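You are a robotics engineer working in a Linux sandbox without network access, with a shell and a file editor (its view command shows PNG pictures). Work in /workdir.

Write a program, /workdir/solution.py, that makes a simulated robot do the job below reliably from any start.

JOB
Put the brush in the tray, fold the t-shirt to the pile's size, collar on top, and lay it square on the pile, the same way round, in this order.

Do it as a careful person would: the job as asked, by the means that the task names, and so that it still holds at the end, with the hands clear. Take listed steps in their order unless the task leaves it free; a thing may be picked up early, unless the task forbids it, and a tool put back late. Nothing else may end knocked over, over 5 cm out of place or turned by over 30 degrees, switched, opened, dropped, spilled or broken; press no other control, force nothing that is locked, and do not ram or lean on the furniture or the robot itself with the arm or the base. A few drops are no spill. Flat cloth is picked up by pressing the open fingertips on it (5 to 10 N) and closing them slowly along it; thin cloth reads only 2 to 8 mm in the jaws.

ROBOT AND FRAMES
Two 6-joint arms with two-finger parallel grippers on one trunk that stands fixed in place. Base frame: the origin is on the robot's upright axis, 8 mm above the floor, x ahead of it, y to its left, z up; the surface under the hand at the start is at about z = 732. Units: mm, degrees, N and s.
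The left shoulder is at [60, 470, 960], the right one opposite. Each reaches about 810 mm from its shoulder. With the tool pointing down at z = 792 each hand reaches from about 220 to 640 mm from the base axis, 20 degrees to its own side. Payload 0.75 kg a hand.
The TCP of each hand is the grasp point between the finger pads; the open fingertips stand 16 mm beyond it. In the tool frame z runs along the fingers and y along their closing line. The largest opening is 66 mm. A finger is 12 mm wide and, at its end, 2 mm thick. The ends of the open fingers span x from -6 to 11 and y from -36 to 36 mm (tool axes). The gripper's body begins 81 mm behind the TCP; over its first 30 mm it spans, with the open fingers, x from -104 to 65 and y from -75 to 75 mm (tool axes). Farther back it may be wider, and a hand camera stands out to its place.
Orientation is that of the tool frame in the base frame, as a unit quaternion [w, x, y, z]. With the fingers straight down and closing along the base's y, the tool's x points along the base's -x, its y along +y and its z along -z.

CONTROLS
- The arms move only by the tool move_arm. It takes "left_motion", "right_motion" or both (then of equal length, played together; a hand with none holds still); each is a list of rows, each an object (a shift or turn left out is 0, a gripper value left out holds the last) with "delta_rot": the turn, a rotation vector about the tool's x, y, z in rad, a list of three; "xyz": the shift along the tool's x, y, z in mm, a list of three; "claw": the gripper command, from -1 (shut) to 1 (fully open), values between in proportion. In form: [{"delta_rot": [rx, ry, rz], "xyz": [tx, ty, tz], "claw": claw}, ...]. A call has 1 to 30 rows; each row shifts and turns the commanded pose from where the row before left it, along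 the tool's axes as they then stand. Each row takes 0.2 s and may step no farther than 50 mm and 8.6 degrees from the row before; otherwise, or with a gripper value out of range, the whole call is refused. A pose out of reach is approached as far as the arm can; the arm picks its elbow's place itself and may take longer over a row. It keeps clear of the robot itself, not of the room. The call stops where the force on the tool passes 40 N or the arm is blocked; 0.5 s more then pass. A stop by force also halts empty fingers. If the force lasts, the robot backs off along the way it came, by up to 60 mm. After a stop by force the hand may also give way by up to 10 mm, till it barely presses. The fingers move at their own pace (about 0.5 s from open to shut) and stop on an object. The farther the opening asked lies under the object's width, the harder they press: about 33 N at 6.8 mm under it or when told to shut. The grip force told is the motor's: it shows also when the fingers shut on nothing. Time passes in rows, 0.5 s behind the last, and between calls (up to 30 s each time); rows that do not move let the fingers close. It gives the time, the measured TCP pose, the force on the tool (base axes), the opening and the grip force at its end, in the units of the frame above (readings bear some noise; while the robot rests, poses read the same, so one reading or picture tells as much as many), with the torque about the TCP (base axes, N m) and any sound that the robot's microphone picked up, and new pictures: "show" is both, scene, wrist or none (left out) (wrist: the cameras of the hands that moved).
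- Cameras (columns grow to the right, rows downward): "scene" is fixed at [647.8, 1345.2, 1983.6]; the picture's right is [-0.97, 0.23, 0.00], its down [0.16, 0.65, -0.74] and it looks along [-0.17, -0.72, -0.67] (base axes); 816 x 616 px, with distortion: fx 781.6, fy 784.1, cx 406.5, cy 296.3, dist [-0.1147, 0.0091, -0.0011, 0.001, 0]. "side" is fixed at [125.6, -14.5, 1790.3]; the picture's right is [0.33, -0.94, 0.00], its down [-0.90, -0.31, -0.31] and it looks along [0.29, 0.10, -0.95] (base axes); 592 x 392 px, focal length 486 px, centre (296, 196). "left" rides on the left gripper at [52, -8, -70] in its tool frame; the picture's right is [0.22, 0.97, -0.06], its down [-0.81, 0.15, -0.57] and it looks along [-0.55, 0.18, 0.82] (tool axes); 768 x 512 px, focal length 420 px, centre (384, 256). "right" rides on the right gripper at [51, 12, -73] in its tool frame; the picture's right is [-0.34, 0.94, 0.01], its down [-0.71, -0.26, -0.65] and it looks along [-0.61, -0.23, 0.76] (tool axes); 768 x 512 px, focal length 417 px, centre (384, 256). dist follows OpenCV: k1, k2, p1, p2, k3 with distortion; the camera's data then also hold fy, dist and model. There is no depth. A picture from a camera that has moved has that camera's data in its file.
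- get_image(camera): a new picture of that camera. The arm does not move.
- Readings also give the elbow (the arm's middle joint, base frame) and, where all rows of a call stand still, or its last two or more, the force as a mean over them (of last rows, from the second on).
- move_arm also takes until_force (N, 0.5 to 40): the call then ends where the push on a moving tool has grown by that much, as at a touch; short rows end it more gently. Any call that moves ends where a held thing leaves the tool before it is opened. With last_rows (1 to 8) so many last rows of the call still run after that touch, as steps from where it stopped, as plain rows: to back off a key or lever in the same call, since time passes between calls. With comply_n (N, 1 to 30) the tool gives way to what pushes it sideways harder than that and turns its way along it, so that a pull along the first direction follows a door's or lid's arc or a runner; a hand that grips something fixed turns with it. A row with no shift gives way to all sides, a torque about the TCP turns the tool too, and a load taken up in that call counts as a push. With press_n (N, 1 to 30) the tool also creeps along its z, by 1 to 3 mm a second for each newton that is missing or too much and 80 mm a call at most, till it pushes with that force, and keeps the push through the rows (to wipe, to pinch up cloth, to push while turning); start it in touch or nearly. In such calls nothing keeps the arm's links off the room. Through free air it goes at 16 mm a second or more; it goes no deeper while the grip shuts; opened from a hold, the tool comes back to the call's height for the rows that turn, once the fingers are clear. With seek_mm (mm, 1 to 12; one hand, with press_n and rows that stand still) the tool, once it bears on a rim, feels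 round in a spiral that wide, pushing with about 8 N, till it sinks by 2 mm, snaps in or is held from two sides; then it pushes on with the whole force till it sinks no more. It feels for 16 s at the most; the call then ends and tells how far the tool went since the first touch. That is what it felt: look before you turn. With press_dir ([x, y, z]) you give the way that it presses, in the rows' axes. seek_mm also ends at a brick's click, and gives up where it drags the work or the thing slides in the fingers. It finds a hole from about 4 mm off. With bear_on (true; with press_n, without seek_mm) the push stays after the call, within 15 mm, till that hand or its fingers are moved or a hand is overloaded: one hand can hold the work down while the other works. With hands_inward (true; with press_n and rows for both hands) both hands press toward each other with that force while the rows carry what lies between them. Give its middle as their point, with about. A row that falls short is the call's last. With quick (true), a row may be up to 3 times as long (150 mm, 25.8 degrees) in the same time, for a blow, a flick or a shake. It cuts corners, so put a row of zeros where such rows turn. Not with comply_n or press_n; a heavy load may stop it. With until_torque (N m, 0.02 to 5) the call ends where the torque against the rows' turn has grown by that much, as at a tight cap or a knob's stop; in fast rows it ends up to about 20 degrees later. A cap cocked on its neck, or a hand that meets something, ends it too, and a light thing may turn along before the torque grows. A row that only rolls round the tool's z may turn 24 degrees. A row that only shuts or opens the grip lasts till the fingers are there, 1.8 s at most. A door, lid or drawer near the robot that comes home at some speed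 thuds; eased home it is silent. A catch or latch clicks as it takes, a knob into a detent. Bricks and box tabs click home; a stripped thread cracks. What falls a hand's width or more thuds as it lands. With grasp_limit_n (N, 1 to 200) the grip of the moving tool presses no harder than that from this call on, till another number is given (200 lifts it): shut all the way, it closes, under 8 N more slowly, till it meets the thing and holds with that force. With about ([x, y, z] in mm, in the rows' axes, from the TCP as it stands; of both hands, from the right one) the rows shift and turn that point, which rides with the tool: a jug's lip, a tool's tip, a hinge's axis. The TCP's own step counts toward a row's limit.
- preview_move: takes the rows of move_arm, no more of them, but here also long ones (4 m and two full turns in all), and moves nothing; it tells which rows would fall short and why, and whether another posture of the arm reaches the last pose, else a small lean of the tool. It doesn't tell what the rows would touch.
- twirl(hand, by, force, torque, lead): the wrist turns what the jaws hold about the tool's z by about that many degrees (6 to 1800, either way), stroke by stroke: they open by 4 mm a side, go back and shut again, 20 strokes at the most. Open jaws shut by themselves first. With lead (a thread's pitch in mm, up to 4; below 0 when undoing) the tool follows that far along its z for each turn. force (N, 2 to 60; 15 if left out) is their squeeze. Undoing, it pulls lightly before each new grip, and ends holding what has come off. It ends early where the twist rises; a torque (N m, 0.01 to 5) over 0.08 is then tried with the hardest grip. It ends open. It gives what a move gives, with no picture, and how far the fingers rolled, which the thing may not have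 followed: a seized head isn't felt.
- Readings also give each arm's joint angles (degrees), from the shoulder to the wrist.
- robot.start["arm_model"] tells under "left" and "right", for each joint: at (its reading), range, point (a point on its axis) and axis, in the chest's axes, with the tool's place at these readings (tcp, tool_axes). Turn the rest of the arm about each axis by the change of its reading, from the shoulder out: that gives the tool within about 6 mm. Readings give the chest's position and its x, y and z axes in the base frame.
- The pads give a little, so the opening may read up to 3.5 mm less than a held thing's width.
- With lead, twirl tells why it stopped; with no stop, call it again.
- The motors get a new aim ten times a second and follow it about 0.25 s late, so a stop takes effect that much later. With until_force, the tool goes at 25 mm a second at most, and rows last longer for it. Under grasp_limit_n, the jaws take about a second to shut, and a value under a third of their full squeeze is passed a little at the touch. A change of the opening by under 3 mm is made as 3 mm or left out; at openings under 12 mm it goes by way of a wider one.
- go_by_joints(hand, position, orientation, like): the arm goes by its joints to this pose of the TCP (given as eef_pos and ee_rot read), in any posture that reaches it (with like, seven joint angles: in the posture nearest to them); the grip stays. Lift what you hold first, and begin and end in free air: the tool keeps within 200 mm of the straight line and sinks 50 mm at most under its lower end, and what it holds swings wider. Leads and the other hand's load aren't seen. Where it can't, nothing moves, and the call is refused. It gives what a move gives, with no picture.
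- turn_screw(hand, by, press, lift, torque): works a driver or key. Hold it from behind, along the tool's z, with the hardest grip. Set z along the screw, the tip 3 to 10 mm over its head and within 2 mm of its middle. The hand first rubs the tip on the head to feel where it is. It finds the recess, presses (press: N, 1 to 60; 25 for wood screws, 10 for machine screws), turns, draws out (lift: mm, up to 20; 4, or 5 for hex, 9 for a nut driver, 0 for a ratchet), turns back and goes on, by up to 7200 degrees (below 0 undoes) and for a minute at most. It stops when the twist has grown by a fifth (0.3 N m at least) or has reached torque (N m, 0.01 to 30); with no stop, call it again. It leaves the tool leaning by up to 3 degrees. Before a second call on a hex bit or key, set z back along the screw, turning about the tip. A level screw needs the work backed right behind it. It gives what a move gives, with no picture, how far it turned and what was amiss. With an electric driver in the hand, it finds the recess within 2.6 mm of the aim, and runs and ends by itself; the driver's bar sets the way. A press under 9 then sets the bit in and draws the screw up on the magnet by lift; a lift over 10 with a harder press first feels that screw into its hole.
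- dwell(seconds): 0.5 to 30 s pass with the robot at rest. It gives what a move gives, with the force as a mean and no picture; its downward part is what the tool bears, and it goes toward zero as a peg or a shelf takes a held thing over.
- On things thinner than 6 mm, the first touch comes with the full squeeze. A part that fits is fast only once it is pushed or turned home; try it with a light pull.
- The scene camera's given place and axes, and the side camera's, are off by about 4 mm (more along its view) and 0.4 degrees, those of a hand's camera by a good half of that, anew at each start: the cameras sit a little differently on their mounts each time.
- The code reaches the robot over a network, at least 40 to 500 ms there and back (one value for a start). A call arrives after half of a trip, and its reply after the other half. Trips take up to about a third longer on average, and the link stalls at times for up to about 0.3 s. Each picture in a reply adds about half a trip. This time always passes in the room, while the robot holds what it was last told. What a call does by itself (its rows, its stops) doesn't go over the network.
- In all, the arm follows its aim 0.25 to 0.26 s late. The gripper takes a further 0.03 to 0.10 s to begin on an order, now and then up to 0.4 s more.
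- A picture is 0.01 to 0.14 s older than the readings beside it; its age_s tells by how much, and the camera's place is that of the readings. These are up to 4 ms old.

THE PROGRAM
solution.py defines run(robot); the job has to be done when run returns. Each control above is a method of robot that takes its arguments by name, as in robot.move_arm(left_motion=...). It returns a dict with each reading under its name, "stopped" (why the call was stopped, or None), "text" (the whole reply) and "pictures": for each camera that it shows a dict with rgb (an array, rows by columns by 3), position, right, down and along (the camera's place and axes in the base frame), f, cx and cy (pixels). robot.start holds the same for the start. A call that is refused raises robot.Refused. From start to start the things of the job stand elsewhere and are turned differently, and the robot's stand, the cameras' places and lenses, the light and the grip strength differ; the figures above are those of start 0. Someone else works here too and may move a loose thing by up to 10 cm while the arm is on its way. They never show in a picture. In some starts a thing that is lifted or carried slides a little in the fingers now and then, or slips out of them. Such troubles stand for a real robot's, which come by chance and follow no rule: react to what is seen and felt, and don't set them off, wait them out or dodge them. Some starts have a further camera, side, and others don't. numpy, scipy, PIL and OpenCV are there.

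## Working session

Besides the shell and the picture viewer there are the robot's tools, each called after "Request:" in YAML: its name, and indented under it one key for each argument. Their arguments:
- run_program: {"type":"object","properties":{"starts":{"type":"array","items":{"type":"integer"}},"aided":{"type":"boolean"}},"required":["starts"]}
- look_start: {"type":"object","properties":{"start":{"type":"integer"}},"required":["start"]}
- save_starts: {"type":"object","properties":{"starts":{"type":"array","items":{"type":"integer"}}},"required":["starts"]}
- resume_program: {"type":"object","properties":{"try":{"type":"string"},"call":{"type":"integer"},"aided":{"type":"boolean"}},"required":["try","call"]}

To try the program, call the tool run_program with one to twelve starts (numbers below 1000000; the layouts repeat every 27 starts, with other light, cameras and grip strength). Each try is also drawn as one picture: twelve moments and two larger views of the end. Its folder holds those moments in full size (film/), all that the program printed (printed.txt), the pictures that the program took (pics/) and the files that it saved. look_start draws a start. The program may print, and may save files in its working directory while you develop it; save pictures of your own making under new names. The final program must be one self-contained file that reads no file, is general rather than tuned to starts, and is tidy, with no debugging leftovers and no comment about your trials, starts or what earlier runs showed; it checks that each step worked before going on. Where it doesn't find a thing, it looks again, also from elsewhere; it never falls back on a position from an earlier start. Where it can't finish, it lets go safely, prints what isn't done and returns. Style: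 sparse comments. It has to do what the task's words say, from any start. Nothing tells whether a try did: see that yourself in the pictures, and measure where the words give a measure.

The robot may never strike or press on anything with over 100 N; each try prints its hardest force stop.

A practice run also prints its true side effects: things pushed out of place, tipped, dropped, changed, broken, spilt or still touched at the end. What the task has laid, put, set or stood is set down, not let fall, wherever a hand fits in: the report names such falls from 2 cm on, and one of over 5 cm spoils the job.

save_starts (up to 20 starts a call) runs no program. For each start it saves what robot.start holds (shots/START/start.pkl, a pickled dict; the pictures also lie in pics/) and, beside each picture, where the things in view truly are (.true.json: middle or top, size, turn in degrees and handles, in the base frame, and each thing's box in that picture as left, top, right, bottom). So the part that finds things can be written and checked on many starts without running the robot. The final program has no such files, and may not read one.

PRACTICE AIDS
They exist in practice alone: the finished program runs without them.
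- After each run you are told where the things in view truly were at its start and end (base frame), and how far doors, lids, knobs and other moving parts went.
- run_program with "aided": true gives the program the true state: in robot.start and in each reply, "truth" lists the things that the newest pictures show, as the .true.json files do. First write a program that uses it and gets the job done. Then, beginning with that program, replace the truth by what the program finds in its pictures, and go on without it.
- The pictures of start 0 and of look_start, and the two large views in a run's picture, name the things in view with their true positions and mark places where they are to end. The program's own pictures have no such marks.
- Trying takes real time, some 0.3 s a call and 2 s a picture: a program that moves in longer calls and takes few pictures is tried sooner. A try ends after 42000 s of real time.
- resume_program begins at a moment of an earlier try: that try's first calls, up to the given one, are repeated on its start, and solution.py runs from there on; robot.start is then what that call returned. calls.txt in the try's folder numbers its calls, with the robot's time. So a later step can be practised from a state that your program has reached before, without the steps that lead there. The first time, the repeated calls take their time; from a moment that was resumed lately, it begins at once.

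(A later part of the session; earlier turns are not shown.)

```bash
cd /workdir && sed -n 1,420p src/e_job.py
```

```text
# ---------------------------------------------------------------- the job

FIXED = ("scene", "side")
VIEWING = np.array([down(*angles) for angles in itertools.product(range(0, 360, 15), range(-30, 31, 10), range(-30, 31, 15))])
GRASPING = np.array(list(itertools.product((0, 180), range(-30, 46, 5), range(-35, 36, 5))))


class Job:
    def __init__(self, robot):
        self.robot, self.scene = robot, Scene()
        self.arms = Arms(robot, self.scene.belief)
        self.lenses, self.obstacles = {}, {}
        self.right_limit, self.pile = -600.0, PILE
        self.clutter = np.zeros(FLOOR_PLAN.shape[:2], bool)
        self.clear = self.home = self.spot = self.dock = None

    # ---- looking and getting about

    def view(self, name, picture):
        on_hand = (self.arms.reading(name), self.arms.width(name)) if name in HANDS else ()
        view = View(self.scene.belief, name, picture, *on_hand)
        if name in self.scene.palettes:
            view.classify(*self.scene.palettes[name])
        if on_hand:
            tip, axes = on_hand[0]
            self.lenses[name] = (view.position - tip) @ axes, view.axes @ (0, -0.17, 0.985) @ axes
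        return view

    def look(self, *cameras):
        cameras = [c for c in cameras if c != "side" or c in self.robot.start["pictures"]]
        return [self.view(c, self.robot.get_image(camera=c)["pictures"][c]) for c in cameras]

    def hazards(self):
        """The table, the unknown room beyond its right end, and the things found on it."""
        table, off_clutter = self.scene.table, room_map(self.clutter)

        def surroundings(points):
            height = points[..., 2] - table
            return (cramp(2 * np.minimum(height, points[..., 1] - self.right_limit))
                    + 4 * cramp(np.maximum(off_clutter(points[..., :2]) - 15, height - 220), 0))
        return [surroundings, *(box(*o) for o in self.obstacles.values())]

    def fly(self, goals, height=130, width=None):
        if not self.arms.fly(goals, self.scene.table + height, self.hazards(), width):
            raise Trouble("an arm is held up on its way")

    def vantage(self, hand, target, distance):
        """A pose from which the hand's camera looks down on target."""
        lens, sight = self.lenses[hand]
        tips = point(target, self.scene.table) - VIEWING @ (lens + distance * sight)
        slant = np.degrees(np.arccos(np.clip(-(VIEWING @ sight)[:, 2], -1, 1)))
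        change = np.degrees(Rotation.from_matrix(self.arms.aim(hand).axes.T @ VIEWING).magnitude())
        costs = strain(hand, tips, VIEWING, self.hazards()) + (slant / 18) ** 2 + (change / 90) ** 2
        if costs.min() > UNFIT:
            easy = SHOULDER[hand][:2] + (380, -100 * SIDE[hand])
            return self.vantage(hand, easy + 0.8 * (target[:2] - easy), 0.95 * distance + 15)
        return Pose(tips[costs.argmin()], VIEWING[costs.argmin()])

    def look_down(self, targets, distance, *cameras):
        self.fly({h: self.vantage(h, target, distance) for h, target in targets.items()}, width=OPEN)
        return self.look(*targets, *cameras)

    def park(self, *hands):
        self.fly({h: Pose(np.array([370, 400 * SIDE[h], self.scene.table + 300]), down(-65 * SIDE[h])) for h in hands}, width=OPEN)

    def stand_aside(self):
        """Takes the left arm out of the fixed cameras' sight of the pile."""
        self.fly({"left": Pose(np.array([340, 480, self.scene.table + 170]), down(-30))})

    def easiest(self, hand, tips, axes, extra=0):
        costs = strain(hand, np.broadcast_to(tips, axes.shape[:-1]), axes, self.hazards()) + extra
        return costs.min(), costs.argmin()

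    def approach(self, goals):
        """Brings both hands to neighbouring poses, each from its own side."""
        self.fly({h: Pose(goal.tip + (0, 130 * SIDE[h], 70), goal.axes) for h, goal in goals.items()}, width=OPEN)
        if not self.arms.follow({h: [raised(goal, 40), goal] for h, goal in goals.items()}):
            self.arms.move(goals, step=20)

    def hunt(self, shape, views, hand, targets, **how):
        """Finds a shape in the views, adding views of the targets for as long as it does not show."""
        for target in targets:
            if self.scene.find(shape, views, **how):
                return
            views += self.look_down({hand: target}, 400, *FIXED)
        if not self.scene.find(shape, views, **how):
            raise Trouble(f"the {shape.name} is not to be seen")

    def has_moved(self, shape, views, besides=()):
        """Judged coarsely, since the hands hide much of the thing; if so, it is found anew."""
        scene, before = self.scene, self.scene.place(shape)
        where = dict(near=before, besides=besides, angles=before[2] + np.arange(-48, 49, 8))
        (score, now), (old_score, _) = (scene.search(shape, views, within=r, **where) for r in (150, 8))
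        return score > max(0.7, old_score + 0.15) and norm((now - before)[:2]) > 18 and scene.find(shape, views, **where)

    @staticmethod
    def sweep(hand):
        return [SHOULDER[hand][:2] + r * heading(-SIDE[hand] * a) for r, a in ((330, 30), (400, -5), (580, 10), (600, 35))]

    def survey(self):
        scene = self.scene
        views = [self.view(*item) for item in self.robot.start["pictures"].items()]
        self.park(*HANDS)
        views += self.look(*HANDS, *FIXED)
        scene.learn_colours(views)
        wide = (50, 35, 25, 16, 10, 6, 4, 4)
        score, shirt = scene.search(SHIRT, views, angles=range(0, 360, 10))
        if score < 0.4:
            shirt = np.array([420, 0, 180])
        views += self.look_down({h: shirt[:2] + (0, 240 * SIDE[h]) for h in HANDS}, 400, *FIXED)
        self.fly({h: Pose(point(shirt[:2] + (-70, 230 * SIDE[h]), scene.table + 170), turn("y", -35) @ down(-90 * SIDE[h], -5))
                  for h in HANDS})
        views += self.look(*HANDS)
        scene.learn_colours(views)
        self.hunt(SHIRT, views, "right", self.sweep("right"), gates=wide, angles=range(0, 360, 6))
        self.hunt(PILE, views, "right", self.sweep("right"), besides=[SHIRT], turns=(0, 180))
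        self.hunt(TRAY, views, "left", self.sweep("left"), near=SHOULDER["left"], within=560)
        self.right_limit = scene.outline(PILE)[:, 1].min() - 75
        views += self.look_down({"left": scene.place(TRAY), "right": scene.place(PILE)}, 380, *FIXED)
        self.hunt(PILE, views, "right", [], besides=[SHIRT], turns=(0, 180))
        scene.refine(TRAY, views[-4:])
        self.hunt(BRUSH, views, "right", self.sweep("right")[::-1])
        self.clear, self.clutter = scene.chart(views)

    # ---- the brush

    def brush_grasp(self, hand, floor):
        place = self.scene.place(BRUSH)
        axes = np.array([down(place[2] + yaw, pitch, roll) for yaw, pitch, roll in GRASPING])
        tips = point(place, floor + 26) + 8 * axes[..., 2]
        cost, i = self.easiest(hand, tips, axes, (GRASPING[:, 1] / 22) ** 2 + (GRASPING[:, 2] / 12) ** 2)
        return cost, Pose(tips[i], axes[i]), GRASPING[i, 1]

    def holds_brush(self, hand):
        return 25 < self.arms.width(hand) < 56

    def floor_under(self, place):
        return self.scene.table + 7 * (nearest_on(self.scene.outline(SHIRT), place[None, :2])[0][0] > 0)

    def pick_brush(self, hand):
        """Gives the pitch at which the hand holds the brush, or None if it was not where it was expected."""
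        arms, scene = self.arms, self.scene
        expected = scene.place(BRUSH)
        _, grasp, pitch = self.brush_grasp(hand, self.floor_under(expected))
        self.fly({hand: withdrawn(grasp, 85)}, 110, OPEN)
        scene.find(BRUSH, self.look(hand), near=expected)
        off = scene.place(BRUSH) - expected
        if norm(off[:2]) > 20 or abs(wrap(off[2], 180)) > 12:
            return None
        grasp = Pose(grasp.tip + point(off, 0), turn("z", wrap(off[2], 180)) @ grasp.axes)
        for distance, step, within in ((30, 20, 3), (0, 12, 5)):
            if not arms.move({hand: withdrawn(grasp, distance)}, step=step):
                return None
            arms.settle({hand: withdrawn(grasp, distance)}, within)
        arms.grip(hand, 0)
        NOTE(self, "grasp", {hand: grasp})
        if self.holds_brush(hand):
            arms.move({hand: raised(grasp, 40)}, step=20)
        return pitch if self.holds_brush(hand) else None

    def tray_pose(self, hand, pitch):
        place = self.scene.place(TRAY)
        axes = np.array([down(place[2] + yaw, pitch) for yaw in (0, 180)])
        tips = point(place, self.scene.table + 30) + 8 * axes[..., 2]
        cost, i = self.easiest(hand, tips, axes)
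        return Pose(tips[i], axes[i])

    def relay_pose(self, pitch):
        """Where to set the brush down for the left hand to take it upright."""
        options, hazards = [], self.hazards()
        for x, y, yaw in itertools.product(range(340, 481, 20), range(-40, 121, 20), range(0, 91, 15)):
            spot, axes = np.array([x, y]), down(yaw, pitch)
            tip = point(spot, self.floor_under(spot) + 26) + 8 * axes[:, 2]
            cost = strain("right", tip, axes, hazards) + self.easiest("left", tip, np.array([down(yaw), down(yaw + 180)]))[0]
            cost += (norm(spot - self.scene.place(SHIRT)[:2]) / 150) ** 2 + (max(0, self.scene.place(SHIRT)[0] - 70 - x) / 25) ** 2
            options.append((cost + abs(abs(yaw) - 70) / 100, Pose(tip, axes)))
        return min(options, key=lambda o: o[0])[1]

    def carry_brush(self, hand, goal, height):
        self.arms.fly({hand: raised(goal, height)}, goal.tip[2] + height, self.hazards())
        return self.holds_brush(hand)

    def set_brush_down(self, hand, goal):
        arms = self.arms
        arms.settle({hand: raised(goal, 42)}, along=(1, 1, 0))
        arms.move({hand: raised(goal, 12)}, step=14)
        arms.touch_down({hand: goal}, 6, most=16)
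        arms.grip(hand, arms.width(hand) + 14)
        arms.move({hand: withdrawn(goal, 70)}, step=25)

    def deliver_brush(self, hand, pitch):
        """The left hand takes the brush to the tray, the right hand to where the left can reach it."""
        for _ in range(3):
            goal = self.tray_pose(hand, pitch) if hand == "left" else self.relay_pose(pitch)
            if not self.carry_brush(hand, goal, 42):
                return
            if hand == "right" or not self.has_moved(TRAY, self.look(hand, *FIXED)):
                break
        self.set_brush_down(hand, goal)

    def stow_brush(self):
        arms, scene = self.arms, self.scene
        for _ in range(10):
            costs = {h: self.brush_grasp(h, scene.table)[0] for h in HANDS}
            hand, other = HANDS if costs["left"] < max(4, costs["right"]) else HANDS[::-1]
            if SIDE[other] * arms.pose(other).tip[1] < 330:
                self.park(other)
            pitch = self.pick_brush(hand)
            if pitch is not None:
                self.deliver_brush(hand, pitch)
            views = self.look_down({hand: scene.place(BRUSH) if pitch is None else arms.pose(hand).tip}, 300, *FIXED)
            self.hunt(BRUSH, views, hand, self.sweep(hand))
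            NOTE(self, "brush", None, (), hand, pitch, round(costs[hand], 1), errs(self))
            if hand == "left":
                scene.find(TRAY, views, near=scene.place(TRAY), holding=[BRUSH])
            if nearest_on(scene.outline(TRAY), scene.outline(BRUSH))[0].min() > 0:
                self.obstacles["tray"] = scene.place(TRAY), scene.size(TRAY) / 2, scene.table + 45
                return
        raise Trouble("the brush does not end up in the tray")

    # ---- the t-shirt

    def room(self, *shapes):
        """Distances from the clutter and these things, and from the table's edges."""
        blocked = np.any([self.clutter] + [covered(self.scene.outline(shape)) for shape in (TRAY, *shapes)], 0)
        return room_map(blocked), room_map(~self.clear)

    def fold_line(self):
        return shifted(crosswise(self.scene.place(SHIRT)), -PINCH_LINE)

    def draw_shirt_over(self):
        """Finds the flat shirt, and slides it to the right until the right hand reaches its left fold line."""
        scene = self.scene
        for _ in range(4):
            self.park(*HANDS)
            self.hunt(SHIRT, self.look(*HANDS, *FIXED), "right", [scene.place(SHIRT)], near=scene.place(SHIRT),
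                      besides=[PILE], angles=scene.place(SHIRT)[2] + np.arange(-24, 25, 6))
            lacking = norm(to_world(self.fold_line(), (0, -112)) - SHOULDER["right"][:2]) - 615
            if lacking < 20:
                return
            spots = to_world(scene.place(SHIRT), [(0, 160), (0, 160 + 1.1 * lacking)])
            self.drag([Pose(point(spot, scene.table + 4), down(90)) for spot in spots], SHIRT, PILE)
        raise Trouble("the t-shirt does not slide within reach")

    def choose_pinch(self):
        def cost(grips):
            return route(stations, grips, self.hazards())[0] + sum((112 - abs(g)) ** 2 for g in grips.values()) / 25 ** 2

        stations = first_fold(self.fold_line(), np.zeros(3), self.scene.table)[:3]
        return min(({"left": left, "right": right} for left in (112, 95, 80, 62) for right in (-112, -95)), key=cost)

    def first_route(self, spot, grips, facing_as=None):
        return route(first_fold(self.fold_line(), spot, self.scene.table), grips, self.hazards(), facing_as)

    def choose_places(self, grips):
        """Where to fold the shirt, and where to bring the pile, so that both hands reach both."""
        z, (room, inset), hazards = self.scene.table, self.room(), self.hazards()
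        footprint = rectangle(2 * HALF_WIDTH + 10, 310, 20)
        rim = np.linspace(footprint, np.roll(footprint, 1, 0), 6).reshape(-1, 2)

        def rated(xs, ys, angles, height, rows, least_inset):
            places = [np.array(p, float) for p in itertools.product(xs, ys, angles)]
            return [(route(stations_over(p, height, rows), EDGE_GRIPS, hazards)[0] + (30 / room(to_world(p, rim)).min()) ** 2, p)
                    for p in places if room(to_world(p, rim)).min() > 20 and inset(p[:2]) > least_inset]

        docks = rated(range(340, 501, 20), range(-240, -139, 25), (-12, 0, 12), self.scene.top(PILE), LAY[1::2], 90)
        spots = rated(range(450, 601, 30), range(70, 211, 28), range(-30, 31, 15), z, TAKE[1:] + LAY[3:4], 140)
        pairs, home = {}, self.scene.place(PILE)
        for (spot_cost, spot), (dock_cost, dock) in itertools.product(spots, docks):
            if gap_between(to_world(spot, footprint), to_world(dock, footprint)) > 35:
                cost = spot_cost + 2 * dock_cost - dock[2] / 15 + max(0, dock[0] + 40 - home[0]) / 20
                pairs.setdefault(tuple(spot), []).append((cost, spot, dock))
        best = sorted((min(p, key=lambda o: o[0]) for p in pairs.values()), key=lambda o: o[0])[:30]
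        if not best:
            raise Trouble("there is no room to fold the t-shirt")
        cost, self.spot, self.dock = min(((cost + self.first_route(spot, grips)[0], spot, dock)
                                          for cost, spot, dock in best), key=lambda o: o[0])
        return cost

    def holds_cloth(self, least=2):
        return all(least < self.arms.width(h) < 25 for h in HANDS)

    def learn_height(self, thickness):
        """Both hands bear on the table through this much cloth."""
        def resting(hand):
            pose = self.arms.reading(hand)
            corners = pose.tip + np.array([[x, y * self.arms.width(hand) / 2, 0] for x in (-6, 11) for y in (-1, 1)]) @ pose.axes.T

            def misfit(errors, table):
                swing, shift = misread(linkage(hand, *pose), errors)
                return ((corners @ swing[2]).min() + shift[2] - table - thickness) / 1.5
            return (hand + " arm", "table"), misfit
        self.scene.belief.learn([[resting(h) for h in HANDS if self.arms.push(h) > 7]])

    def pinch(self, poses, force, least):
        """Presses both open hands on the shirt, shuts them slowly and lifts a little; tells whether both hold it."""
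        arms, on_cloth = self.arms, {h: raised(p[1], 12) for h, p in poses.items()}
        above = {h: raised(p, 22) for h, p in on_cloth.items()}
        arms.move(above, width=OPEN)
        arms.settle(above)
        arms.touch_down(on_cloth, force)
        self.learn_height(1)
        widths = [54, 42, 30, 18, 6, 0, 0]
        arms.play({h: [raised(arms.command[h], 0.7 * (-1) ** k) for k in range(len(widths))] for h in HANDS}, widths)
        NOTE(self, "pinch", on_cloth)
        if self.holds_cloth(least) and arms.move({h: p[2] for h, p in poses.items()}, step=30) and self.holds_cloth(least):
            return True
        arms.move({h: raised(p, 10) for h, p in on_cloth.items()}, step=20)
        arms.play({h: [arms.command[h]] for h in HANDS}, [OPEN])
        return False

    def let_go(self, back):
        """Opens the upper fingers off the cloth and draws the lower ones out backward."""
        arms = self.arms
        arms.play({h: [gaping(arms.command[h], by) for by in (12, 24)] for h in HANDS}, [22, 34])
        arms.carry({h: [moved(arms.aim(h), point(out * back, up)) for out, up in ((20, 10), (40, 35), (45, 90))]
                    for h in HANDS}, 25)

    def lower(self, poses):
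        """Lays the hanging shirt down along these poses, the hands' sag made up for."""
        arms = self.arms
        sag = {h: np.clip(p[0].tip[2] - arms.pose(h).tip[2] - 6, -10, 20) for h, p in poses.items()}
        aims = {h: [raised(pose, sag[h] * np.clip((row[1] - 60) / 200, 0, 1)) for pose, row in zip(p, LAY)]
                for h, p in poses.items()}
        arms.move({h: p[0] for h, p in aims.items()})
        self.robot.dwell(seconds=0.5)
        NOTE(self, "lay", {h: p[0] for h, p in poses.items()}, FIXED[:1])
        arms.carry({h: p[1:] for h, p in aims.items()}, 21)
        arms.settle({h: p[-1] for h, p in poses.items()}, 4)
        NOTE(self, "laid", {h: p[-1] for h, p in poses.items()}, FIXED + HANDS)

    def lay(self, poses, place):
        """Carries the shirt through the rest of a route and leaves it at place."""
        arms, top = self.arms, -len(LAY)
        arms.carry({h: p[:top + 1] for h, p in poses.items()}, 35)
        self.lower({h: p[top:] for h, p in poses.items()})
        held = self.holds_cloth()
        self.let_go(-heading(place[2]))
        if not held:
            raise Trouble("the t-shirt slipped from the fingers")

    def fold_shirt(self):
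        scene = self.scene
        for force, least in ((12, 5), (15, 5), (18, 5), (20, 2)):
            self.draw_shirt_over()
            grips = self.choose_pinch()
            cost = self.choose_places(grips)
            NOTE(self, "plan", None, (), grips, self.spot, self.dock, round(cost, 1))
            if cost > 4 * UNFIT:
                raise Trouble("the t-shirt is out of reach")
            self.approach({h: p[0] for h, p in self.first_route(self.spot, grips)[1].items()})
            views = self.look(*HANDS, *FIXED)
            if self.has_moved(SHIRT, views, [PILE]):
                continue
            scene.refine(SHIRT, views[:2])
            if self.pinch(self.first_route(self.spot, grips, self.arms.command)[1], force, least):
                poses = self.first_route(self.spot, grips, self.arms.command)[1]
                self.lay({h: p[3:] for h, p in poses.items()}, self.spot)
                return
        raise Trouble("the fingers get no hold of the t-shirt")

    def find_folded(self, views):
        self.hunt(FOLDED, views, "left", [self.spot + (0, 150, 0)], near=self.spot, within=120, besides=[PILE],
                  angles=self.spot[2] - 90 + np.arange(-24, 25, 6), gates=(25, 16, 10, 7, 6))

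    def measure_folded(self):
        views = self.look_down({"left": self.spot, "right": self.scene.place(PILE)}, 450, *FIXED)
        self.find_folded(views)
        self.track_pile(self.scene.place(PILE), views)
        NOTE(self, "folded")

    # ---- the pile

    def track_pile(self, expected, views=None, besides=(FOLDED,)):
        views = views or self.look_down({"right": expected}, 470, *FIXED)
        self.hunt(self.pile, views, "right", self.sweep("right")[:2], near=expected, within=200, besides=besides,
                  angles=expected[2] + np.arange(-42, 43, 7), least=0.45, gates=(20, 14, 8, 5, 4))

    def stroke_toll(self, way, z, besides):
        """Rates a millimetre of a stroke by the right hand's strain and the room left round the pile."""
        (room, inset), hazards = self.room(*besides), self.hazards()
        tips = np.insert(FLOOR_PLAN[:150:5, :230:5, None], 2, z, -1).repeat(len(way.axes), 2)
        strains = np.dstack([(strain("right", tips, turn("z", angle) @ way.axes, hazards) + way.dislike).min(-1)
                             for angle in range(0, 361, 20)]).clip(0, 70)

        def toll(places, contacts):
            rim = to_world(places[..., None, :], RIM)
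            x, y = np.moveaxis(to_world(places, contacts[..., :2]) - FLOOR_PLAN[0, 0], -1, 0) / (5 * CELL)
            lacks = [map_coordinates(strains, (x, y, (places[..., 2] + contacts[..., 2]) % 360 / 20), order=1, cval=70),
                     1.5 * (25 - room(rim).min(-1)), 80 - inset(places[..., :2]), DECK_FRONT + 6 - rim[..., 0].min(-1)]
            return (20 + (np.maximum(lacks, 0) ** 2).sum(0)) / 5000
        return toll

    def stroke_path(self, way, z, contact, places):
        """The cost and poses of the right hand on the moving pile, with room to come at it and to back off."""
        back = -way.run_up * heading(contact[2])
        places = np.vstack([shifted(places[0], *back), places, shifted(places[-1], *(0.8 * back))])
        tips = np.insert(to_world(places, contact[:2]), 2, z, -1)
        axes = turn("z", places[:, 2:] + contact[2]) @ way.axes[:, None]
        costs = strain("right", np.broadcast_to(tips, axes.shape[:-1]), axes, self.hazards()).max(1) + way.dislike
        change = Rotation.from_matrix(self.arms.aim("right").axes.T @ axes[:, 0]).magnitude()
        best = np.argmin(costs + change ** 2 / 4)
        return costs[best], [Pose(*p) for p in zip(tips, axes[best])]

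    def drag(self, path, shape=PILE, other=FOLDED):
        arms = self.arms
        self.fly({"right": raised(path[0], 22)}, 110, OPEN)
        arms.settle({"right": raised(path[0], 22)}, 5)
        if self.has_moved(shape, self.look("right", *FIXED), [other]):
            return False
        sunk = arms.touch_down({"right": path[0]}, 10, most=25)["right"]
        if arms.follow({"right": [raised(p, -sunk) for p in path]}, 16):
            arms.settle({"right": raised(path[-1], -sunk)}, 6, along=(1, 1, 0))
        NOTE(self, "drawn", {"right": path[-1]})
        arms.move({"right": raised(arms.pose("right"), 50)}, step=25)
        return True

    def nudge(self, path):
```

```bash
cd /workdir && sed -n 420,562p src/e_job.py && cat src/b_plan.py
```

```text
    def nudge(self, path):
        arms = self.arms
        self.fly({"right": raised(path[0], 30)}, 140, 8)
        arms.move({"right": raised(path[0], 3)}, step=10)
        arms.settle({"right": path[0]})
        cuts = np.linspace(1, len(path) - 1, 3 + int(norm(path[-2].tip - path[1].tip) / 100)).astype(int)
        arms.trace("right", [[glide(*path[:2], 0.6)]] + [path[a:b] for a, b in zip(cuts, cuts[1:])], 12)
        end = moved(arms.pose("right"), path[-1].tip - path[-2].tip + 10 * UP)
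        arms.carry({"right": [end, raised(end, 50), raised(end, 100)]}, 25)
        return True

    def next_stroke(self, course, way, z):
        """The hand's path and the pile's next place, or nothing if it is best left as it lies."""
        place, options = self.scene.place(self.pile), [(0, None)]
        for gain, contact, length in course.strokes(place):
            if gain > max(o[0] for o in options):
                places = slid(place, contact, np.linspace(0, length, 12))
                cost, path = self.stroke_path(way, z, contact, places)
                options.append((gain - cost / 25, (path, places[-1], [[*contact, length]], cost)))
        return max(options, key=lambda o: o[0])[1]

    def slide_pile(self, goal):
        scene = self.scene
        act, way, z, besides = ((self.drag, DRAGGING, scene.top(PILE), [FOLDED]) if self.pile is PILE
                                else (self.nudge, PUSHING, scene.table + 8, []))
        course = Course(scene.place(self.pile), goal, way.contacts, self.stroke_toll(way, z, besides))
        for _ in range(14):
            place, stroke = scene.place(self.pile), self.next_stroke(course, way, z)
            if not stroke:
                return
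            NOTE(self, "stroke", None, (), np.array(stroke[2]).tolist(), "to", stroke[1].round())
            NOTE(self, "lean", None, (), (100 * stroke[0][0].axes[:, 2]).round(), stroke[3].round(1))
            path, expected = stroke[:2]
            if act(path) and self.home is None:
                self.home = place
            self.track_pile(expected, besides=besides)
            NOTE(self, "tracked")

    def fetch_pile(self):
        """Only the right hand reaches the pile where it lies, and laying the shirt takes both."""
        self.stand_aside()
        self.slide_pile(self.dock - (0, 0, 90))
        self.park("right")
        self.scene.refine(PILE, self.look_down({"left": self.scene.place(PILE)}, 400, "right"))
        NOTE(self, "tracked")

    def second_route(self, facing_as=None):
        scene = self.scene
        half, taper = scene.size(FOLDED)[1] / 2, scene.belief[FOLDED.name][6]
        spot = shifted(shifted(crosswise(scene.place(FOLDED)), -half, 0, -np.degrees(half * taper / 140)), HALF_WIDTH)
        goal = crosswise(shifted(scene.place(PILE), -4))
        hazards = self.hazards() + [box(scene.place(PILE), scene.size(PILE) / 2, scene.top(PILE))]
        return route(second_fold(spot, goal, scene.table, scene.top(PILE)), EDGE_GRIPS, hazards, facing_as)

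    def take_edge(self, poses, deeper, least):
        """Slides the lower fingers under the folded shirt's near edge and lifts it; tells whether both hold it."""
        arms, ahead = self.arms, heading(crosswise(self.scene.place(FOLDED))[2])
        inside = {h: gaping(moved(p[2], point(deeper * ahead, -deeper / 3)), 48) for h, p in poses.items()}
        outside = {h: moved(p, point(-(42 + deeper) * ahead, 0)) for h, p in inside.items()}
        arms.move({h: raised(p, 16) for h, p in outside.items()}, step=25, width=56)
        arms.move({h: raised(p, 2) for h, p in outside.items()}, step=7)
        arms.settle(outside, 2.5)
        arms.move(inside, step=9)
        NOTE(self, "in2", inside)
        widths = [44, 32, 20, 8, 0]
        arms.play({h: [raised(gaping(arms.command[h], max(w, 8) - 56), 1.5 * (w == 0)) for w in widths] for h in HANDS}, widths)
        NOTE(self, "shut2", {h: p[2] for h, p in poses.items()})
        if self.holds_cloth(least) and arms.move({h: p[3] for h, p in poses.items()}, step=30) and self.holds_cloth(least):
            return True
        arms.move({h: raised(p[2], 8) for h, p in poses.items()}, step=15)
        self.let_go(-ahead)
        return False

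    def stack_shirt(self):
        scene = self.scene
        for deeper, least in ((0, 4), (4, 4), (8, 4), (12, 2)):
            cost, poses = self.second_route()
            NOTE(self, "plan2", None, (), round(cost, 1))
            if cost > 4 * UNFIT:
                raise Trouble("the pile is out of the left hand's reach")
            self.approach({h: p[0] for h, p in poses.items()})
            scene.refine(FOLDED, self.look(*HANDS), (10, 6))
            poses = self.second_route(self.arms.command)[1]
            if self.take_edge(poses, deeper, least):
                self.lay({h: p[4:] for h, p in poses.items()}, crosswise(scene.place(PILE)))
                self.park(*HANDS)
                NOTE(self, "stacked", None, FIXED)
                return
            self.park(*HANDS)
            views = self.look_down({"left": self.spot}, 400, "right", *FIXED)
            self.find_folded(views)
            self.track_pile(scene.place(PILE), views)
        raise Trouble("the fingers get no hold of the folded t-shirt")

    def check_stack(self):
        scene, self.pile = self.scene, STACK
        self.stand_aside()
        self.track_pile(scene.place(PILE), besides=())
        NOTE(self, "tracked")
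        bare, covered_now = scene.place(PILE), scene.place(STACK)
        shift, turned = to_local(bare, covered_now[:2]), wrap(covered_now[2] - bare[2])
        if abs(shift).max() > 25 or abs(turned) > 12 or (scene.size(STACK) - scene.size(PILE)).max() > 40:
            raise Trouble("the t-shirt does not lie square on the pile")

    def return_pile(self):
        if self.home is not None:
            self.slide_pile(self.home)
            off = self.scene.place(self.pile) - self.home
            if norm(off[:2]) > 45 or abs(wrap(off[2])) > 25:
                raise Trouble("the pile does not go back to its place")

    def leave_off(self):
        """Sets down whatever the hands hold, and takes them clear."""
        arms = self.arms
        holding = {h: arms.aim(h) for h in HANDS if 2 < arms.width(h) < 56 and arms.state[h + "_finger_force"] > 2}
        if holding:
            low = {h: raised(p, min(0, self.scene.table + 85 - p.tip[2])) for h, p in holding.items()}
            arms.touch_down(low, 8, most=min(p.tip[2] for p in low.values()) - self.scene.table - 18)
            arms.play({h: [arms.command[h]] for h in holding}, [OPEN])
        self.park(*HANDS)


def run(robot):
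    job = Job(robot)

    def done(aim, *steps):
        try:
            for step in steps:
                step()
        except (Trouble, robot.Refused) as problem:
            print(f"Not done: {aim} ({problem}).")
            return False
        return True

    stages = [("putting the brush in the tray", job.survey, job.stow_brush),
              ("folding the t-shirt", job.fold_shirt, job.measure_folded),
              ("laying it on the pile", job.fetch_pile, job.stack_shirt, job.check_stack)]
    for i, (_, *steps) in enumerate(stages):
        if not done(", ".join(stage[0] for stage in stages[i:]), *steps):
            done("letting go", job.leave_off)
            break
    done("sliding the pile back", job.return_pile)
    done("taking the hands clear", job.leave_off)


# ---------------------------------------------------------------- two-handed routes

# One station of both hands along a fold line. The place's heading points from that line into the shirt;
# roll is the lean wanted that way, leeway how far it may be missed, and tilt how much higher the left hand is.
Station = namedtuple("Station", "place z roll leeway tilt", defaults=[0])

FACINGS = np.array([-90, 90])
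ROLLS, PITCHES, SKEWS = np.arange(-10, 81, 10), np.arange(-30, 51, 10), np.arange(-30, 31, 10)
LEANS = {h: np.array([[[[turn("y", -roll) @ down(facing * SIDE[h] + skew, pitch) for skew in SKEWS]
                        for pitch in PITCHES] for roll in ROLLS] for facing in FACINGS]) for h in HANDS}
LEAN_STEPS = [np.where(abs(d) > most, UNFIT, (d / scale) ** 2) for d, scale, most in (
    (ROLLS[:, None] - ROLLS, 25, 20), (PITCHES[:, None] - PITCHES, 8, 10), (SKEWS[:, None] - SKEWS, 14, 10))]


def cheapest_leans(costs):
    """Cheapest smooth sequence through costs[station, facing, roll, pitch, skew]."""
    totals = [costs[0]]
    for cost in costs[1:]:
        best = totals[-1]
        for step in LEAN_STEPS:
            best = (np.moveaxis(best, 1, -1)[..., None] + step).min(-2)
        totals.append(best + cost)
    picks, change = [], 0
    for total in totals[::-1]:
        facing, i, j, k = pick = np.unravel_index(np.argmin(total + change), total.shape)
        picks.append(pick)
        change = sum(np.ix_(1e9 * (np.arange(2) != facing), LEAN_STEPS[0][i], LEAN_STEPS[1][j], LEAN_STEPS[2][k]))
    return totals[-1].min(), picks[::-1]


def route(stations, grips, obstacles, facing_as=None):
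    """Cost and poses of both hands through the stations; grips tells where each holds along the line."""
    frames = turn("z", [[s.place[2]] for s in stations])
    roll, pitch, skew = np.ix_(ROLLS, PITCHES, SKEWS)
    liking = np.array([((roll - s.roll) / (s.leeway + 0.3)) ** 2 + (skew / (s.leeway + 12)) ** 2
                       + (pitch / (2 * s.leeway + 22)) ** 2 for s in stations])[:, None]
    # Each hand keeps to its own side of a plane between them, which leans toward the robot as they do.
    parting = np.array([(0, 1, -0.45 * heading(s.place[2])[1]) for s in stations])
    tips, costs, bulge = {}, {}, {}
    for h in HANDS:
        tips[h] = np.array([point(to_world(s.place, (0, grips[h])), s.z + SIDE[h] * s.tilt / 2) for s in stations])
        axes = frames[:, None, None, None, None] @ LEANS[h]
        everywhere = np.broadcast_to(tips[h][:, None, None, None, None], axes.shape[:-1])
        twists = np.array([50 + SIDE[h] * s.place[2] + FACINGS for s in stations])[..., None, None, None]
        costs[h] = liking + strain(h, everywhere, axes, obstacles, twists)
        if facing_as:
            costs[h][0, axes[0, ..., 0] @ facing_as[h].axes[:, 0] < 0] += 100 * UNFIT
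        bulge[h] = (-SIDE[h] * np.einsum("si,...ij->s...j", parting, LEANS[h]) @ HAND_CORNERS.T).max(-1)
    between = grips["left"] - grips["right"] - 12
    options = []
    for share in (0.3, 0.4, 0.5, 0.6, 0.7):
        options.append({h: cheapest_leans(costs[h] + UNFIT * (bulge[h] > part * between))
                        for h, part in zip(HANDS, (share, 1 - share))})
    best = min(options, key=lambda o: o["left"][0] + o["right"][0])
    poses = {h: [Pose(tip, frame @ LEANS[h][pick]) for tip, frame, pick in zip(tips[h], frames, best[h][1])]
             for h in HANDS}
    return best["left"][0] + best["right"][0], poses


# Rows of: distance ahead of the folded shirt's middle, height, roll, leeway.
# LAY lowers the hanging shirt in a Z, so that both sides end up under its front. TAKE slides under its near edge.
HALF_WIDTH, PINCH_LINE = 114, 127
LAY = [(-143, 425, 35, 40), (-23, 365, 40, 40), (40, 298, 45, 35), (97, 228, 50, 30), (83, 174, 50, 30),
       (0, 127, 40, 25), (-57, 74, 40, 20), (-91, 22, 40, 12)]
SLANT = (1, 1, 1, 0.8, 0.55, 0.3, 0.1, 0)
TAKE = [(-HALF_WIDTH - 5, 70, 40, 20), (-HALF_WIDTH - 5, 22, 40, 8), (25 - HALF_WIDTH, 8, 40, 6), (-82, 70, 40, 30)]
EDGE_GRIPS = {h: 110 * SIDE[h] for h in HANDS}


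def crosswise(place):
    """A garment's place, headed across it from the edge that the hands hold; its collar is then on the right."""
    return point(place, wrap(place[2] + 90))


def stations_over(place, z, rows):
    return [Station(shifted(place, ahead), z + height, roll, leeway) for ahead, height, roll, leeway in rows]


def laying(place, z, lead):
    """The left hand holds the stiff bottom end, which its lean throws forward; it starts ahead of the right by lead."""
    return [Station(shifted(place, ahead + share * lead / 2, 0, -np.degrees(share * lead / 220)), z + height, roll, leeway, 5 * share)
            for (ahead, height, roll, leeway), share in zip(LAY, SLANT)]


def first_fold(line, spot, z):
    """Stations that pinch the flat shirt on a fold line, lift and turn it, and lay it down at spot."""
    lay = laying(spot, z, 0)
    lift = [Station(line + share * (lay[0].place - line), z + 60 + (lay[0].z - z - 60) * share ** 1.3,
                    min(35, 70 * share), 35) for share in (0, 0.2, 0.4, 0.6, 0.8)]
    return [Station(line, z + 45, 0, 10), Station(line, z - 8, 0, 0)] + lift + lay


def second_fold(spot, goal, z, top):
    """Stations that take the folded shirt by its near edge, lift it clear and lay it on the pile."""
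    lay, high = laying(goal, top, -36), shifted(spot, -100)
    lift = [Station(shifted(spot, -55), z + 250, 45, 35), Station(high, z + 415, 40, 40),
            Station((high + lay[0].place) / 2, lay[0].z + 25, 40, 40)]
    return stations_over(spot, z, TAKE) + lift + lay


# ---------------------------------------------------------------- sliding the pile

# A contact is a spot and the direction of the force, in the pile's axes, and the radius of gyration that goes with
# it. Stances are tool axes for a force along x, each with its dislike. Dragging presses on the pile's top;
# pushing meets its side just above the table, which leaves a shirt on it undisturbed.
Way = namedtuple("Way", "contacts axes dislike run_up")
TOP = [(x, y, angle, 136) for x in (-95, 0, 95) for y in (-62, 0, 62)
       for angle in range(0, 360, 30) if heading(angle) @ (x, y) > -10]
SIDES = ([(x, -117 * side, 90 * side, 120) for x in range(-108, 109, 27) for side in (1, -1)]
         + [(x, y, angle, 120) for x, angle in ((-146, 0), (152, 180)) for y in range(-81, 82, 27)])
UPRIGHT = [(down(yaw, pitch), abs(pitch) / 15) for yaw in range(0, 360, 45) for pitch in (-15, 0, 15)]
LEANING = [(down(90 - 90 * flip, flip * lean, roll), ((lean - 34) / 11) ** 2 + (roll / 20) ** 2)
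           for flip in (1, -1) for lean in (10, 18, 26, 34) for roll in range(-28, 29, 14)]
DRAGGING = Way(np.array(TOP), *map(np.array, zip(*UPRIGHT)), 0)
PUSHING = Way(np.array(SIDES), *map(np.array, zip(*LEANING)), 30)
RIM = mirrored([(141, 0), (141, 62), (122, 112), (0, 112), (-141, 110), (-141, 0)])
LENGTHS = np.array([-20, 16, 26, 38, 52, 68, 86, 106, 128, 152, 180])
MESH = np.array([15.0, 15.0, 6.0])


def slid(places, contacts, length):
    """The pile's places after strokes of this length: it moves along the force and turns with its lever."""
    x, y, angle, gyration = contacts.T
    swing = np.degrees(length * dot(heading(angle), np.stack([-y, x], -1)) / gyration ** 2)
    chord = (length * np.sinc(swing / 360))[..., None] * heading(angle + swing / 2)
    return np.concatenate([to_world(places, chord), (places[..., 2] + swing)[..., None]], -1)


def blurred(table, sigma):
    """A smoothed copy of a table, on a mesh three times as fine."""
    for n in table.shape:
        weights = np.exp(-((np.arange(n)[:, None] - np.arange(3 * n) / 3) / sigma) ** 2 / 2)
        table = np.tensordot(table, weights / weights.sum(0), (0, 0))
    return table


class Course:
    """The cost, in strokes, of sliding the pile to a goal from any place on the way, found by value iteration."""

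    def __init__(self, start, goal, contacts, toll):
        self.goal, self.contacts = goal, contacts
        way = np.round(self.amiss(start) / MESH)
        self.low, self.shape = np.minimum(way, 0) - 9, abs(way).astype(int) + 19
        self.toll = lambda at, contact: toll(at, contact) + (abs(self.amiss(at) / MESH - way / 2) > abs(way) / 2 + 8.5).any(-1)
        places = goal + MESH * (self.low + np.indices(self.shape).reshape(3, -1).T)
        strokes = []
        for contact in contacts:
            ends = slid(places, contact, LENGTHS[:, None])
            strokes.append((self.cells(ends, 3), self.price(self.toll(places, contact)[self.cells(ends, 1)])))
        value = staying = self.regret(places)
        for _ in range(12):
            # The longer a stroke, the farther it may go astray.
            self.expected = np.float32([blurred(value.reshape(self.shape), 0.5 + abs(length) / 240).ravel() for length in LENGTHS])
            value = np.min([staying] + [self.cost(*stroke).min(0) for stroke in strokes], 0)

    def amiss(self, places):
        return np.concatenate([places[..., :2] - self.goal[:2], wrap(places[..., 2:] - self.goal[2])], -1)

    def cells(self, places, fineness):
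        cells = np.round(fineness * (self.amiss(places) / MESH - self.low)).astype(int)
        return np.int32(np.ravel_multi_index(np.moveaxis(cells, -1, 0), fineness * self.shape, "clip"))

    def regret(self, places):
        off = norm(self.amiss(places) / (16, 16, 7))
        return np.minimum(off ** 3, 16 * off)

    @staticmethod
    def price(tolls):
        """The first length only stands for the run-up."""
        return np.float32(np.where(LENGTHS > 0, 1, UNFIT)[:, None] + np.cumsum(tolls * np.gradient(LENGTHS)[:, None], 0))

    def cost(self, cells, price):
        return price + np.take_along_axis(self.expected, cells, 1)

    def strokes(self, place):
        """Expected gain, contact and length of the most promising strokes from a place."""
        ends = slid(place, self.contacts, LENGTHS[:, None])
        gains = self.regret(place) - self.cost(self.cells(ends, 3), self.price(self.toll(ends, self.contacts)))
        best = np.unravel_index(np.argsort(-gains, None)[:60], gains.shape)
        return [(gains[i, j], self.contacts[j], LENGTHS[i]) for i, j in zip(*best)]
```

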